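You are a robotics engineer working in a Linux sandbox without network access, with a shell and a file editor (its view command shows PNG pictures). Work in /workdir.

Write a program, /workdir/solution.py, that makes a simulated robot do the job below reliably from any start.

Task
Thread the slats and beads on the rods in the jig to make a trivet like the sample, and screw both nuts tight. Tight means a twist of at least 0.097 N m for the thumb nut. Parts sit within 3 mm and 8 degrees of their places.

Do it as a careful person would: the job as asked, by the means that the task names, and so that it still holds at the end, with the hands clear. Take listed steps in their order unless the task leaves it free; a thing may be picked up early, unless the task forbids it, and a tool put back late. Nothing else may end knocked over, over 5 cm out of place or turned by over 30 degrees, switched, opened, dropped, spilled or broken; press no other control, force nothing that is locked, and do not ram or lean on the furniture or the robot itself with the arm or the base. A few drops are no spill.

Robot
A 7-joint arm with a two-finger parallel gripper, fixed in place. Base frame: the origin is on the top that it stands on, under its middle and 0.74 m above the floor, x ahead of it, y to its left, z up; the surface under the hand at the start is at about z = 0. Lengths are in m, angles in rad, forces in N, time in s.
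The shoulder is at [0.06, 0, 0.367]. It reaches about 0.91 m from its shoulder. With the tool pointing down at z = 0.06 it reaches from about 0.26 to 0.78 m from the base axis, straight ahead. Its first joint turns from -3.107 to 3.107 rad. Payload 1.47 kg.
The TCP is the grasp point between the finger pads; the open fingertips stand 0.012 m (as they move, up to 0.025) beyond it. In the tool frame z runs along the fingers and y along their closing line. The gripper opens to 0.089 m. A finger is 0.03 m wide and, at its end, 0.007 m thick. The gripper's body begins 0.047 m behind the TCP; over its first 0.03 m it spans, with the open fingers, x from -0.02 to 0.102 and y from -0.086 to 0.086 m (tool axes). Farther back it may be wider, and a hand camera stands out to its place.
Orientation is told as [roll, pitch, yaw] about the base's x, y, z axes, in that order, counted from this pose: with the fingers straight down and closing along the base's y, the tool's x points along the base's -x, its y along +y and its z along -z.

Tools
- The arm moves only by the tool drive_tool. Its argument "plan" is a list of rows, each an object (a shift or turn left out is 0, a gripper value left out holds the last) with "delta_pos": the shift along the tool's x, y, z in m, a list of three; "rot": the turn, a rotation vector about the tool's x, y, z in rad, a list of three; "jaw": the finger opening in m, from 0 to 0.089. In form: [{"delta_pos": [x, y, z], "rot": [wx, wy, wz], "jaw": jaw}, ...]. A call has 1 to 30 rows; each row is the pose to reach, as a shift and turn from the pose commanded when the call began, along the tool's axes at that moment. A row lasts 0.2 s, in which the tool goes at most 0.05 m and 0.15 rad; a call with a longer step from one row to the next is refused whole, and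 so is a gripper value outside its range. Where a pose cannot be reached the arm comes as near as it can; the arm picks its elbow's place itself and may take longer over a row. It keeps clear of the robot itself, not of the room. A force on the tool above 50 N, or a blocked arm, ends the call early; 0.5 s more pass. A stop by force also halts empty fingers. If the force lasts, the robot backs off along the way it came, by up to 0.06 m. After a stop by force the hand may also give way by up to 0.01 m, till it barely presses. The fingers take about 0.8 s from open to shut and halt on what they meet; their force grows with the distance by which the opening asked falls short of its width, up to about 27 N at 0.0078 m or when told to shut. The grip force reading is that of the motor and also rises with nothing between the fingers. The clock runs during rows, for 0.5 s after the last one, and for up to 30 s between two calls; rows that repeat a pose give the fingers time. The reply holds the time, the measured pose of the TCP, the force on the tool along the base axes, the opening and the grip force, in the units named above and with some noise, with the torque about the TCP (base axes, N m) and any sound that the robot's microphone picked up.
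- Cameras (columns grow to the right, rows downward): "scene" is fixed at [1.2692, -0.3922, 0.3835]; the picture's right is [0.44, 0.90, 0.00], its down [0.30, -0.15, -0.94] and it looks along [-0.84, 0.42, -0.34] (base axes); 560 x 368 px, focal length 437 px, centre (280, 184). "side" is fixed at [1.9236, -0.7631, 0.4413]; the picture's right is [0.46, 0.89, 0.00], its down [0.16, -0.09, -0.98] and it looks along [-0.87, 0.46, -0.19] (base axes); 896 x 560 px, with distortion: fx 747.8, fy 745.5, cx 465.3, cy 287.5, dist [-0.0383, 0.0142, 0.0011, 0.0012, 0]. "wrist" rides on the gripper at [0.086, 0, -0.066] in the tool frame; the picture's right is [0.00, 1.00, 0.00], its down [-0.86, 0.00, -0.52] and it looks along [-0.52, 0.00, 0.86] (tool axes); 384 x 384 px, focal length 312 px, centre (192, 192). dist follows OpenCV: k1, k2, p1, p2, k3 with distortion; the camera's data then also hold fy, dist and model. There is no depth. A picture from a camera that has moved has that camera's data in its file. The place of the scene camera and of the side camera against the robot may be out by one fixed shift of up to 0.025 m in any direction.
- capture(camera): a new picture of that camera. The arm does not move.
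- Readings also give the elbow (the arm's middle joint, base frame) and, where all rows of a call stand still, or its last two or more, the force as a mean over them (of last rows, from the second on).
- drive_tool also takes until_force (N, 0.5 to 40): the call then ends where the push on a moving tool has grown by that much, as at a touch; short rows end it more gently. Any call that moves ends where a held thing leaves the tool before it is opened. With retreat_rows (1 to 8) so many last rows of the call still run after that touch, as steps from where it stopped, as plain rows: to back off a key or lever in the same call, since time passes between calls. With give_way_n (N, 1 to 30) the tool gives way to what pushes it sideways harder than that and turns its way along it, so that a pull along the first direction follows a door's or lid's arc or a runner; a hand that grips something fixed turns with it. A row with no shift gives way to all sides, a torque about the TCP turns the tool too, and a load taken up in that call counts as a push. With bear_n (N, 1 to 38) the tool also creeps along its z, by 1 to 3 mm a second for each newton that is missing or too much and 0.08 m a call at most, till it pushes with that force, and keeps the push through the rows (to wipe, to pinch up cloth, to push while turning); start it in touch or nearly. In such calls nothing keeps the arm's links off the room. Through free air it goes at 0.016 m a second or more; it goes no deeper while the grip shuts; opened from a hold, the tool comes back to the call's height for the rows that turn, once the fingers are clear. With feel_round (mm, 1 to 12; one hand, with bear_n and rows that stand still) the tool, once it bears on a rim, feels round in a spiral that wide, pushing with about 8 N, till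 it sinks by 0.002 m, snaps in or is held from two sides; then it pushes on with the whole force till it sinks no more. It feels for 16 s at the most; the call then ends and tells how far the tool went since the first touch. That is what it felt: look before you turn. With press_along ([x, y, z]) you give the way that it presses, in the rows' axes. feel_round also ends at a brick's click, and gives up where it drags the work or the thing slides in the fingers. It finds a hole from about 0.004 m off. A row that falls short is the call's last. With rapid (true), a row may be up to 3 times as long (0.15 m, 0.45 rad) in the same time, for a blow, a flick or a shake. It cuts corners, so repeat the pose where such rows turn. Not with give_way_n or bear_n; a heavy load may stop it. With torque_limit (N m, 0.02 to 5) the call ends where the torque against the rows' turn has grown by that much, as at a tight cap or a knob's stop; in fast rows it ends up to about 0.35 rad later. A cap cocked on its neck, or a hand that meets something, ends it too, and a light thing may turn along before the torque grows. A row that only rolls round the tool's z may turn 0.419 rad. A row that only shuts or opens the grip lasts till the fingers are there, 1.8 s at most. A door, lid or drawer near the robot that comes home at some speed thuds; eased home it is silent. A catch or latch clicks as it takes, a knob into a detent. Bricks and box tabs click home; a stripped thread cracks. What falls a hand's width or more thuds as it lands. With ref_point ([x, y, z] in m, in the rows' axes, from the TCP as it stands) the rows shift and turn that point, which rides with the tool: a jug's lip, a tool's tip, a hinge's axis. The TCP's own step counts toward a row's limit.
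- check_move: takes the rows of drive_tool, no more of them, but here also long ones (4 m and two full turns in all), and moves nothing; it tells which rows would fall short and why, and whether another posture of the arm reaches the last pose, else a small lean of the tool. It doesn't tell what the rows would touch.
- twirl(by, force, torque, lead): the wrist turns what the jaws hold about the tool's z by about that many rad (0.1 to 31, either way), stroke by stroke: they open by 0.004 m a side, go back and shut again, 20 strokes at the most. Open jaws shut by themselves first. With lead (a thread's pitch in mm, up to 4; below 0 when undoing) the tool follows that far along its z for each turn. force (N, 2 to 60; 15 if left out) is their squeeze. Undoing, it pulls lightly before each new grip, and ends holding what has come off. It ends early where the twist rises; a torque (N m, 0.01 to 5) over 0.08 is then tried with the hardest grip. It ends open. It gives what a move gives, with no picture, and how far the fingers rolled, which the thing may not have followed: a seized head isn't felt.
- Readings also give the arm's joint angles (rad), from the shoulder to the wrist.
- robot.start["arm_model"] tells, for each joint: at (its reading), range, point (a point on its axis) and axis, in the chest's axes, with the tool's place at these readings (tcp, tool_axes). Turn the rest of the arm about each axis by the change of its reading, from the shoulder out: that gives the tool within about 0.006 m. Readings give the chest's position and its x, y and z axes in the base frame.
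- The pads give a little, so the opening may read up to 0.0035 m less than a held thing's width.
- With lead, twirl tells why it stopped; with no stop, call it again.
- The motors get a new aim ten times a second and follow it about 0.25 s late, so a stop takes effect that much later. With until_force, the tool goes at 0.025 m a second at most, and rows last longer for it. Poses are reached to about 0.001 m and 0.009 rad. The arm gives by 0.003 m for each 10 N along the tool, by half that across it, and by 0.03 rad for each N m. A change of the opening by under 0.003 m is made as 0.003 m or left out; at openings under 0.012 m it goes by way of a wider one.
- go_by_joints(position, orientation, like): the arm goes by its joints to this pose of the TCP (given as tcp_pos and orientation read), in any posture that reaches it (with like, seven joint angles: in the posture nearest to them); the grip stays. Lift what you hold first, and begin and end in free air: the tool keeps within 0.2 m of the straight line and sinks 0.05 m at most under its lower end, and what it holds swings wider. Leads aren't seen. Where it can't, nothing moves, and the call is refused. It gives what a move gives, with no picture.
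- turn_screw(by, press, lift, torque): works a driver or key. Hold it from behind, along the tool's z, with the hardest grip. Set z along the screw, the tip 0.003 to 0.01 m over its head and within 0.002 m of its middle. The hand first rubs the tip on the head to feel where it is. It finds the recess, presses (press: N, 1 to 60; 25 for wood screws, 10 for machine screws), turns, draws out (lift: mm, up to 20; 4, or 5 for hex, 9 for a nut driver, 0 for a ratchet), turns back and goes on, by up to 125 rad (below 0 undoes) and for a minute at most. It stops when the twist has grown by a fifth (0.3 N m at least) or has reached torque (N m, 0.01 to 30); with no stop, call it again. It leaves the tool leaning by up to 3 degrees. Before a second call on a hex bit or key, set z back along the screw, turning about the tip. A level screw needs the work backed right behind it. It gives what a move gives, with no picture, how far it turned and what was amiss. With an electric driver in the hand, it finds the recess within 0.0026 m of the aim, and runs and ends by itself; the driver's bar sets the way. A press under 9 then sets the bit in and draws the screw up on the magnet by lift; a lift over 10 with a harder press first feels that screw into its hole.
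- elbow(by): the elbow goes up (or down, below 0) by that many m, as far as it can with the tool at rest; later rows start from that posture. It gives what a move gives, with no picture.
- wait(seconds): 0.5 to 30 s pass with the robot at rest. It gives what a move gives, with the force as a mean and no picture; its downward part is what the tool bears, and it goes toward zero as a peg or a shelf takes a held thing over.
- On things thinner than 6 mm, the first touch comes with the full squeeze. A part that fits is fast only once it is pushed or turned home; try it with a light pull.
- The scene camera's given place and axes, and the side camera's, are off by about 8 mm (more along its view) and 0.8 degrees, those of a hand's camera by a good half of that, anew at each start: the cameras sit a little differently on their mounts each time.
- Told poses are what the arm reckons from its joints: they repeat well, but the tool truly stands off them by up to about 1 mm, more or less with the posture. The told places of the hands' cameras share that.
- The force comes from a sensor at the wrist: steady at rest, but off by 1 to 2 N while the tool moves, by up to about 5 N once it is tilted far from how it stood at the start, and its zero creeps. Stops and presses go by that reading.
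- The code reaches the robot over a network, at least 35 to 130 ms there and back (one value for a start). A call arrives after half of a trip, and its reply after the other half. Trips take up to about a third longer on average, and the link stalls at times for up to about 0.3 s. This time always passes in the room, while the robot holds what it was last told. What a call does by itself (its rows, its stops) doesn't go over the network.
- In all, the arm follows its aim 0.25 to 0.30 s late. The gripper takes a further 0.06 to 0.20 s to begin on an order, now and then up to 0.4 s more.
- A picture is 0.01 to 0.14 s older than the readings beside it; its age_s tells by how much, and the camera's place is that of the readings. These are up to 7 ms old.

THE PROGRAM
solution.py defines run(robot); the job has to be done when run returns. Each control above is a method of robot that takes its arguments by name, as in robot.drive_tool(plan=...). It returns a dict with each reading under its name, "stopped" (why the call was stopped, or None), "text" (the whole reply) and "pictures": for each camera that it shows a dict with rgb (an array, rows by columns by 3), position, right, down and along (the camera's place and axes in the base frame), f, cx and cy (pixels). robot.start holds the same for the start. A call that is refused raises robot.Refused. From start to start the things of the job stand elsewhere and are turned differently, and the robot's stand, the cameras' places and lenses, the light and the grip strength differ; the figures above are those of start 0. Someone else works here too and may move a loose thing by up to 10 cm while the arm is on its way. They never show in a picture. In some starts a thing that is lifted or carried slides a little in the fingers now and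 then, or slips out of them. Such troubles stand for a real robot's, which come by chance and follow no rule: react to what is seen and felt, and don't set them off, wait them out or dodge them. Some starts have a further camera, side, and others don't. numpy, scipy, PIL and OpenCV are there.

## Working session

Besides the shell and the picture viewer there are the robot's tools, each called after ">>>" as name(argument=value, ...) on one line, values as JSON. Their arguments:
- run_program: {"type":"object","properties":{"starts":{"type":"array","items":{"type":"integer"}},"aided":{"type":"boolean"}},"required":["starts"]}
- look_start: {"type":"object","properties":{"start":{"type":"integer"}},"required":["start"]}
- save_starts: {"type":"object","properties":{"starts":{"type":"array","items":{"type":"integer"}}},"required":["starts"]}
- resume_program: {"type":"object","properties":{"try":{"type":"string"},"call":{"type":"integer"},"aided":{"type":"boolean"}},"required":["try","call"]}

Start 0 reads:
clock: 0.0
tcp_pos: [0.4008, 0.3528, 0.3651]
orientation: [0.0, 0.0, 0.0]
ft_force: [0.0, 0.0, 0.0]
ft_torque: [0.0, 0.0, 0.0]
finger_gap: 0.0888
grip_force: 0.0
joint angles: [0.677, 0.049, 0.127, 1.874, -0.007, 1.22, -2.334]
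elbow: [0.1071, 0.047, 0.657]
chest position: [0.0001, 0.0002, 0.3669]
chest axes: [[1.0, -0.0002, 0.0], [0.0002, 1.0, 0.0], [0.0, 0.0, 1.0]]
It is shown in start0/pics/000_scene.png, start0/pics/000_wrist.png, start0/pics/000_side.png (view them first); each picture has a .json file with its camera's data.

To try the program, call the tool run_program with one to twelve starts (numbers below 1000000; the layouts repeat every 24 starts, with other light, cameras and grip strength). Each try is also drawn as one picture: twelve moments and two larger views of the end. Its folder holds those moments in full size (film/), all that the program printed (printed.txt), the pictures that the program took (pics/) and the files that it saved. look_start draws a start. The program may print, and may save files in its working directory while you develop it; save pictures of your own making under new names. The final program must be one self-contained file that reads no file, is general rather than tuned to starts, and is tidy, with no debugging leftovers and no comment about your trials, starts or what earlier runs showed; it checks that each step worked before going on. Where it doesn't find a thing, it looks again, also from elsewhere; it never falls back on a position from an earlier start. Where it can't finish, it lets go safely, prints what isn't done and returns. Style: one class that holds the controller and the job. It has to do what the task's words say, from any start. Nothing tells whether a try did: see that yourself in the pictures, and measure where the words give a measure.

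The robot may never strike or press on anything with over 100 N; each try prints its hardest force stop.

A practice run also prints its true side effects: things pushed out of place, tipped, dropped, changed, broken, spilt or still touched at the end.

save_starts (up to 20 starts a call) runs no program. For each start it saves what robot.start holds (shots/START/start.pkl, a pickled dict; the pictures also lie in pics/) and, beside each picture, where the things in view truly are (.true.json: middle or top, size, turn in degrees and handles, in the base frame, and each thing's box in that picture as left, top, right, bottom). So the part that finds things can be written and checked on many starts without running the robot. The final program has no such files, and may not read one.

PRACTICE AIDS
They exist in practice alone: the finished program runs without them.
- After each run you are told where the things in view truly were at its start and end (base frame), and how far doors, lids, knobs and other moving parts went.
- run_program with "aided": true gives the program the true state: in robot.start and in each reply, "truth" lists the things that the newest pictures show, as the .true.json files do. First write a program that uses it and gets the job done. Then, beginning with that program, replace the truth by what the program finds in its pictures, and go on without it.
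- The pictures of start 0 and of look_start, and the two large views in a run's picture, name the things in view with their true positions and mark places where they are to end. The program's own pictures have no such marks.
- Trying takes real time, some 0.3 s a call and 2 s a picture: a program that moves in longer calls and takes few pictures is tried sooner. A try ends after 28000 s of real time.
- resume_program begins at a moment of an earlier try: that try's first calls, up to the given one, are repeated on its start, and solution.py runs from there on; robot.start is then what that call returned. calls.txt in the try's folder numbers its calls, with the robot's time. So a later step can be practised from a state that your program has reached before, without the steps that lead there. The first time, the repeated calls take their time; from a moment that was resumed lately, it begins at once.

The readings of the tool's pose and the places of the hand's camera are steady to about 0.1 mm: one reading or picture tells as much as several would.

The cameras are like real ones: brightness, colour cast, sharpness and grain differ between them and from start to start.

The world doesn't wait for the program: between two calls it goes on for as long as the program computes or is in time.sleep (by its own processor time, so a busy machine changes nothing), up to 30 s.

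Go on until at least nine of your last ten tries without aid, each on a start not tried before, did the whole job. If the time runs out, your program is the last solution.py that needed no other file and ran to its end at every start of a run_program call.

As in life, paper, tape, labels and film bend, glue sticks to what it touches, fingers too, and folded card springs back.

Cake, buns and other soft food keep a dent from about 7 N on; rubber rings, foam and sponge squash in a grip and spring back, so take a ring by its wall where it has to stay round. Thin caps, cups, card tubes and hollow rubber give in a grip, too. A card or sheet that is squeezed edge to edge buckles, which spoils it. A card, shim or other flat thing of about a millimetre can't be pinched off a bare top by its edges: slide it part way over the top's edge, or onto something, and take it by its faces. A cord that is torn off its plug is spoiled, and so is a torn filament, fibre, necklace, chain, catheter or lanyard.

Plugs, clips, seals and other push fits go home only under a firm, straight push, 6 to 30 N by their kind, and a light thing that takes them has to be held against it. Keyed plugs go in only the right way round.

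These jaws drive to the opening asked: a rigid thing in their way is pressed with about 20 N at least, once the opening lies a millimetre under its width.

```bash
cd /workdir; ls -laR . | head -50; cat start0/pics/*.json; nproc; free -g; python3 --version
```

```text
.:
total 16
drwxr-xr-x  4 agent agent 4096 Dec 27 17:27 .
drwxr-xr-x 22 root  root  4096 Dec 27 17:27 ..
drwxr-xr-x  2 agent agent 4096 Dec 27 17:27 pics
drwxr-xr-x  3 agent agent 4096 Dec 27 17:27 start0

./pics:
total 8
drwxr-xr-x 2 agent agent 4096 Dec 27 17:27 .
drwxr-xr-x 4 agent agent 4096 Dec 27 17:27 ..

./start0:
total 12
drwxr-xr-x 3 agent agent 4096 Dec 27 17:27 .
drwxr-xr-x 4 agent agent 4096 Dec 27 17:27 ..
drwxr-xr-x 2 agent agent 4096 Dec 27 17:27 pics

./start0/pics:
total 1248
drwxr-xr-x 2 agent agent   4096 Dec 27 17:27 .
drwxr-xr-x 3 agent agent   4096 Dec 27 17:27 ..
-rw-r--r-- 1 agent agent    198 Jan  1  1970 000_scene.json
-rw-r--r-- 1 agent agent 298128 Jan  1  1970 000_scene.png
-rw-r--r-- 1 agent agent    275 Jan  1  1970 000_side.json
-rw-r--r-- 1 agent agent 724667 Jan  1  1970 000_side.png
-rw-r--r-- 1 agent agent    194 Jan  1  1970 000_wrist.json
-rw-r--r-- 1 agent agent 230874 Jan  1  1970 000_wrist.png
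{"position": [1.2692, -0.3922, 0.3835], "right": [0.4431, 0.8965, 0.0], "down": [0.3013, -0.1489, -0.9418], "along": [-0.8443, 0.4173, -0.3361], "f": 436.7, "cx": 280.0, "cy": 184.0, "age_s": 0.082}{"position": [1.9236, -0.7631, 0.4413], "right": [0.464, 0.8859, 0.0], "down": [0.1643, -0.0861, -0.9826], "along": [-0.8705, 0.4559, -0.1855], "f": 747.8, "cx": 465.3, "cy": 287.5, "fy": 745.5, "dist": [-0.0383, 0.0142, 0.0011, 0.0012, 0], "model": "radial", "age_s": 0.084}{"position": [0.3148, 0.3526, 0.4312], "right": [-0.0, 1.0, -0.0006], "down": [0.8563, 0.0003, 0.5164], "along": [0.5164, -0.0005, -0.8563], "f": 311.6, "cx": 192.0, "cy": 192.0, "age_s": 0.095}2
               total        used        free      shared  buff/cache   available
Mem:               3           0           3           0           0           3
Swap:              0           0           0
Python 3.13.15
```

View /workdir/start0/pics/000_scene.png

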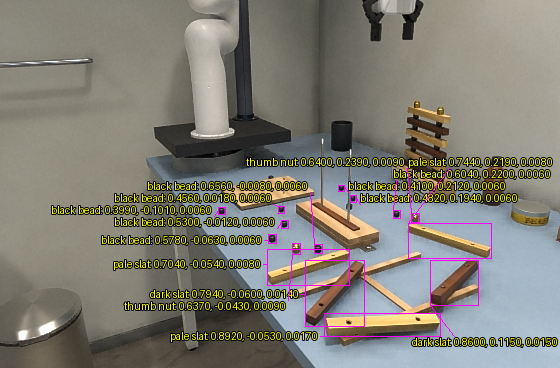

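View /workdir/start0/pics/000_wrist.png

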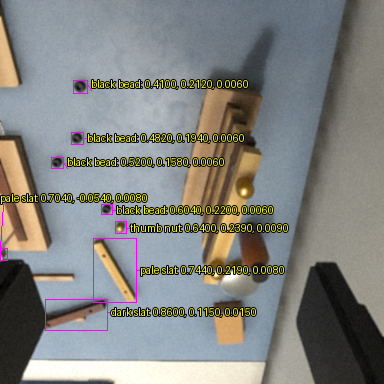

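View /workdir/start0/pics/000_side.png

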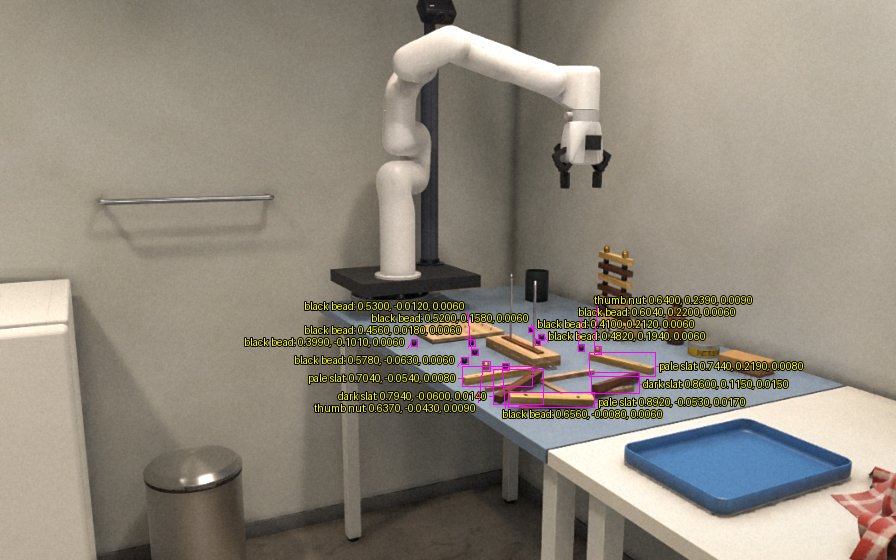

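>>> save_starts(starts=[0,1,2,3,4,5,6,7,8,9,10,11,12,13,14,15,16,17,18,19])

```text
shots/0: start.pkl, pics/000_scene.true.json, pics/000_wrist.true.json, pics/000_side.true.json
shots/1: start.pkl, pics/000_scene.true.json, pics/000_wrist.true.json, pics/000_side.true.json
shots/2: start.pkl, pics/000_scene.true.json, pics/000_wrist.true.json, pics/000_side.true.json
shots/3: start.pkl, pics/000_scene.true.json, pics/000_wrist.true.json, pics/000_side.true.json
shots/4: start.pkl, pics/000_scene.true.json, pics/000_wrist.true.json, pics/000_side.true.json
shots/5: start.pkl, pics/000_scene.true.json, pics/000_wrist.true.json, pics/000_side.true.json
shots/6: start.pkl, pics/000_scene.true.json, pics/000_wrist.true.json, pics/000_side.true.json
shots/7: start.pkl, pics/000_scene.true.json, pics/000_wrist.true.json, pics/000_side.true.json
shots/8: start.pkl, pics/000_scene.true.json, pics/000_wrist.true.json, pics/000_side.true.json
shots/9: start.pkl, pics/000_scene.true.json, pics/000_wrist.true.json, pics/000_side.true.json
shots/10: start.pkl, pics/000_scene.true.json, pics/000_wrist.true.json, pics/000_side.true.json
shots/11: start.pkl, pics/000_scene.true.json, pics/000_wrist.true.json, pics/000_side.true.json
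shots/12: start.pkl, pics/000_scene.true.json, pics/000_wrist.true.json, pics/000_side.true.json
shots/13: start.pkl, pics/000_scene.true.json, pics/000_wrist.true.json, pics/000_side.true.json
shots/14: start.pkl, pics/000_scene.true.json, pics/000_wrist.true.json, pics/000_side.true.json
shots/15: start.pkl, pics/000_scene.true.json, pics/000_wrist.true.json, pics/000_side.true.json
shots/16: start.pkl, pics/000_scene.true.json, pics/000_wrist.true.json, pics/000_side.true.json
shots/17: start.pkl, pics/000_scene.true.json, pics/000_wrist.true.json, pics/000_side.true.json
shots/18: start.pkl, pics/000_scene.true.json, pics/000_wrist.true.json, pics/000_side.true.json
shots/19: start.pkl, pics/000_scene.true.json, pics/000_wrist.true.json, pics/000_side.true.json
```

>>> save_starts(starts=[20,21,22,23])

```text
shots/20: start.pkl, pics/000_scene.true.json, pics/000_wrist.true.json, pics/000_side.true.json
shots/21: start.pkl, pics/000_scene.true.json, pics/000_wrist.true.json, pics/000_side.true.json
shots/22: start.pkl, pics/000_scene.true.json, pics/000_wrist.true.json, pics/000_side.true.json
shots/23: start.pkl, pics/000_scene.true.json, pics/000_wrist.true.json, pics/000_side.true.json
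```

```bash
cd /workdir; ls shots/0 shots/0/pics; cat shots/0/pics/000_scene.true.json; echo; python3 -c "
import pickle
d=pickle.load(open('shots/0/start.pkl','rb'))
for k,v in d.items():
    if k=='pictures':
        for c,p in v.items(): print(c,{a:(b.shape if hasattr(b,'shape') and a=='rgb' else b) for a,b in p.items()})
    else: print(k,repr(v))
"; pip list 2>/dev/null
```

```text
shots/0:
pics
start.pkl

shots/0/pics:
000_scene.json
000_scene.png
000_scene.true.json
000_side.json
000_side.png
000_side.true.json
000_wrist.json
000_wrist.png
000_wrist.true.json
{"time_s": 0.0, "things": [{"name": "black bead", "centre": [0.456, 0.018, 0.006], "size": [0.014, 0.014, 0.013], "yaw": 8.0, "tilt": 0, "foot_top_z": [0.0, 0.013], "box": [278, 206, 284, 213]}, {"name": "pale slat", "centre": [0.704, -0.054, 0.008], "size": [0.153, 0.016, 0.015], "yaw": 92.0, "tilt": 0, "foot_top_z": [0.0, 0.015], "box": [267, 249, 349, 285]}, {"name": "black bead", "centre": [0.41, 0.212, 0.006], "size": [0.014, 0.014, 0.013], "yaw": -3.0, "tilt": 0, "foot_top_z": [0.0, 0.013], "box": [338, 185, 344, 191]}, {"name": "black bead", "centre": [0.482, 0.194, 0.006], "size": [0.014, 0.014, 0.013], "yaw": -43.0, "tilt": 0, "foot_top_z": [0.0, 0.013], "box": [350, 195, 356, 202]}, {"name": "dark slat", "centre": [0.794, -0.06, 0.014], "size": [0.153, 0.016, 0.015], "yaw": 118.0, "tilt": 8, "foot_top_z": [0.0, 0.027], "box": [305, 260, 364, 326]}, {"name": "black bead", "centre": [0.604, 0.22, 0.006], "size": [0.014, 0.014, 0.013], "yaw": -6.0, "tilt": 0, "foot_top_z": [0.0, 0.013], "box": [393, 210, 400, 218]}, {"name": "black bead", "centre": [0.52, 0.158, 0.006], "size": [0.014, 0.014, 0.013], "yaw": 45.0, "tilt": 0, "foot_top_z": [0.0, 0.013]}, {"name": "pale slat", "centre": [0.892, -0.053,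 0.017], "size": [0.153, 0.016, 0.015], "yaw": -107.0, "tilt": 17, "foot_top_z": [0.0, 0.033], "box": [324, 313, 440, 336]}, {"name": "black bead", "centre": [0.399, -0.101, 0.006], "size": [0.014, 0.014, 0.013], "yaw": -10.0, "tilt": 0, "foot_top_z": [0.0, 0.013], "box": [218, 207, 225, 214]}, {"name": "black bead", "centre": [0.578, -0.063, 0.006], "size": [0.014, 0.014, 0.013], "yaw": -160.0, "tilt": 0, "foot_top_z": [0.0, 0.013], "box": [268, 234, 276, 243]}, {"name": "dark slat", "centre": [0.86, 0.115, 0.015], "size": [0.153, 0.016, 0.015], "yaw": -68.0, "tilt": 12, "foot_top_z": [0.0, 0.029], "box": [430, 260, 478, 305]}, {"name": "black bead", "centre": [0.656, -0.008, 0.006], "size": [0.014, 0.014, 0.013], "yaw": 95.0, "tilt": 0, "foot_top_z": [0.0, 0.013], "box": [314, 244, 322, 253]}, {"name": "black bead", "centre": [0.53, -0.012, 0.006], "size": [0.014, 0.014, 0.013], "yaw": 117.0, "tilt": 0, "foot_top_z": [0.0, 0.013], "box": [281, 220, 288, 228]}, {"name": "pale slat", "centre": [0.744, 0.219, 0.008], "size": [0.153, 0.016, 0.015], "yaw": 18.0, "tilt": 0, "foot_top_z": [0.0, 0.015], "box": [408, 223, 491, 258]}, {"name": "thumb nut", "centre": [0.64, 0.239, 0.009], "size": [0.015, 0.015, 0.017], "yaw": -168.0, "tilt": 0, "foot_top_z": [0.0, 0.017], "box": [411, 213, 419, 222]}, {"name": "thumb nut", "centre": [0.637, -0.043, 0.009], "size": [0.015, 0.015, 0.017], "yaw": 109.0, "tilt": 0, "foot_top_z": [0.0, 0.017], "box": [292, 243, 300, 254]}]}
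stopped None
text 'clock: 0.0\ntcp_pos: [0.4008, 0.3528, 0.3651]\norientation: [0.0, 0.0, 0.0]\nft_force: [0.0, 0.0, 0.0]\nft_torque: [0.0, 0.0, 0.0]\nfinger_gap: 0.0888\ngrip_force: 0.0\njoint angles: [0.677, 0.049, 0.127, 1.874, -0.007, 1.22, -2.334]\nelbow: [0.1071, 0.047, 0.657]\nchest position: [0.0001, 0.0002, 0.3669]\nchest axes: [[1.0, -0.0002, 0.0], [0.0002, 1.0, 0.0], [0.0, 0.0, 1.0]]'
clock 0.0
tcp_pos [0.4008, 0.3528, 0.3651]
orientation [0.0, 0.0, 0.0]
ft_force [0.0, 0.0, 0.0]
ft_torque [0.0, 0.0, 0.0]
finger_gap 0.0888
grip_force 0.0
joint angles [0.677, 0.049, 0.127, 1.874, -0.007, 1.22, -2.334]
elbow [0.1071, 0.047, 0.657]
chest position [0.0001, 0.0002, 0.3669]
chest axes [[1.0, -0.0002, 0.0], [0.0002, 1.0, 0.0], [0.0, 0.0, 1.0]]
scene {'position': array([ 1.2692, -0.3922,  0.3835]), 'right': array([0.4431, 0.8965, 0.    ]), 'down': array([ 0.3013, -0.1489, -0.9418]), 'along': array([-0.8443,  0.4173, -0.3361]), 'f': 436.7, 'cx': 280.0, 'cy': 184.0, 'age_s': 0.082, 'rgb': (368, 560, 3)}
wrist {'position': array([0.3148, 0.3526, 0.4312]), 'right': array([-0.e+00,  1.e+00, -6.e-04]), 'down': array([8.563e-01, 3.000e-04, 5.164e-01]), 'along': array([ 5.164e-01, -5.000e-04, -8.563e-01]), 'f': 311.6, 'cx': 192.0, 'cy': 192.0, 'age_s': 0.095, 'rgb': (384, 384, 3)}
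side {'position': array([ 1.9236, -0.7631,  0.4413]), 'right': array([0.464 , 0.8859, 0.    ]), 'down': array([ 0.1643, -0.0861, -0.9826]), 'along': array([-0.8705,  0.4559, -0.1855]), 'f': 747.8, 'cx': 465.3, 'cy': 287.5, 'fy': 745.5, 'dist': array([-0.0383,  0.0142,  0.0011,  0.0012,  0.    ]), 'model': 'radial', 'age_s': 0.084, 'rgb': (560, 896, 3)}
arm_model {'at': [0.67754, 0.048, 0.12811, 1.87483, -0.00663, 1.21946, -2.33351], 'range': [[-3.05433, 3.05433], [-2.02458, 2.05949], [-3.05433, 3.05433], [-0.05236, 3.15905], [-3.05433, 3.05433], [-1.65806, 3.10669], [-3.05433, 3.05433]], 'point': [[0.06, 0.0, 0.0], [0.06, 0.0, 0.0], [0.071, 0.0088, 0.2927], [0.1073, 0.0467, 0.2902], [0.3483, 0.298, 0.245], [0.3483, 0.298, 0.245], [0.4008, 0.3529, 0.1479]], 'axis': [[0.0, 0.0, 1.0], [-0.6269, 0.7791, 0.0], [0.0374, 0.0301, 0.9988], [-0.7212, 0.6927, 0.0061], [0.6488, 0.6785, -0.3445], [-0.7228, 0.6911, 0.0], [-0.0002, -0.0003, -1.0]], 'slides': [False, False, False, False, False, False, False], 'tcp': [0.4008, 0.3529, -0.0019], 'tool_axes': [[-1.0, 0.0004, 0.0002], [0.0004, 1.0, -0.0003], [-0.0002, -0.0003, -1.0]]}
```

```bash
cd /workdir; mkdir -p dev view; python3 -c "
import cv2,scipy,numpy,PIL;print(cv2.__version__,scipy.__version__,numpy.__version__)
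import importlib
for m in ['torch','sklearn','matplotlib','numba','mujoco','skimage']:
    try: importlib.import_module(m); print(m,'ok')
    except Exception as e: print(m,'no')
"; which gcc g++ cc
cat > dev/mont.py <<'E'
import cv2,numpy as np,sys
def mont(ims,cols):
    h=max(i.shape[0] for i in ims);w=max(i.shape[1] for i in ims)
    rows=(len(ims)+cols-1)//cols
    o=np.zeros((rows*h,cols*w,3),np.uint8)
    for k,i in enumerate(ims):
        o[k//cols*h:k//cols*h+i.shape[0],k%cols*w:k%cols*w+i.shape[1]]=i
    return o
E
python3 -c "
import sys;sys.path.insert(0,'dev')
from mont import *
for j in range(2):
  ims=[cv2.imread(f'shots/{s}/pics/000_scene.png') for s in range(j*12,j*12+12)]
  cv2.imwrite(f'view/scene{j}.png',mont(ims,3))
ims=[cv2.imread(f'shots/{s}/pics/000_wrist.png') for s in range(24)]
cv2.imwrite(f'view/wrist.png',mont(ims,6))
"
```

```text
4.12.0 1.16.1 2.3.5
torch no
sklearn no
matplotlib no
numba no
mujoco ok
skimage nowhich: no gcc in (/usr/local/sbin:/usr/local/bin:/usr/sbin:/usr/bin:/sbin:/bin)
which: no g++ in (/usr/local/sbin:/usr/local/bin:/usr/sbin:/usr/bin:/sbin:/bin)
which: no cc in (/usr/local/sbin:/usr/local/bin:/usr/sbin:/usr/bin:/sbin:/bin)
```

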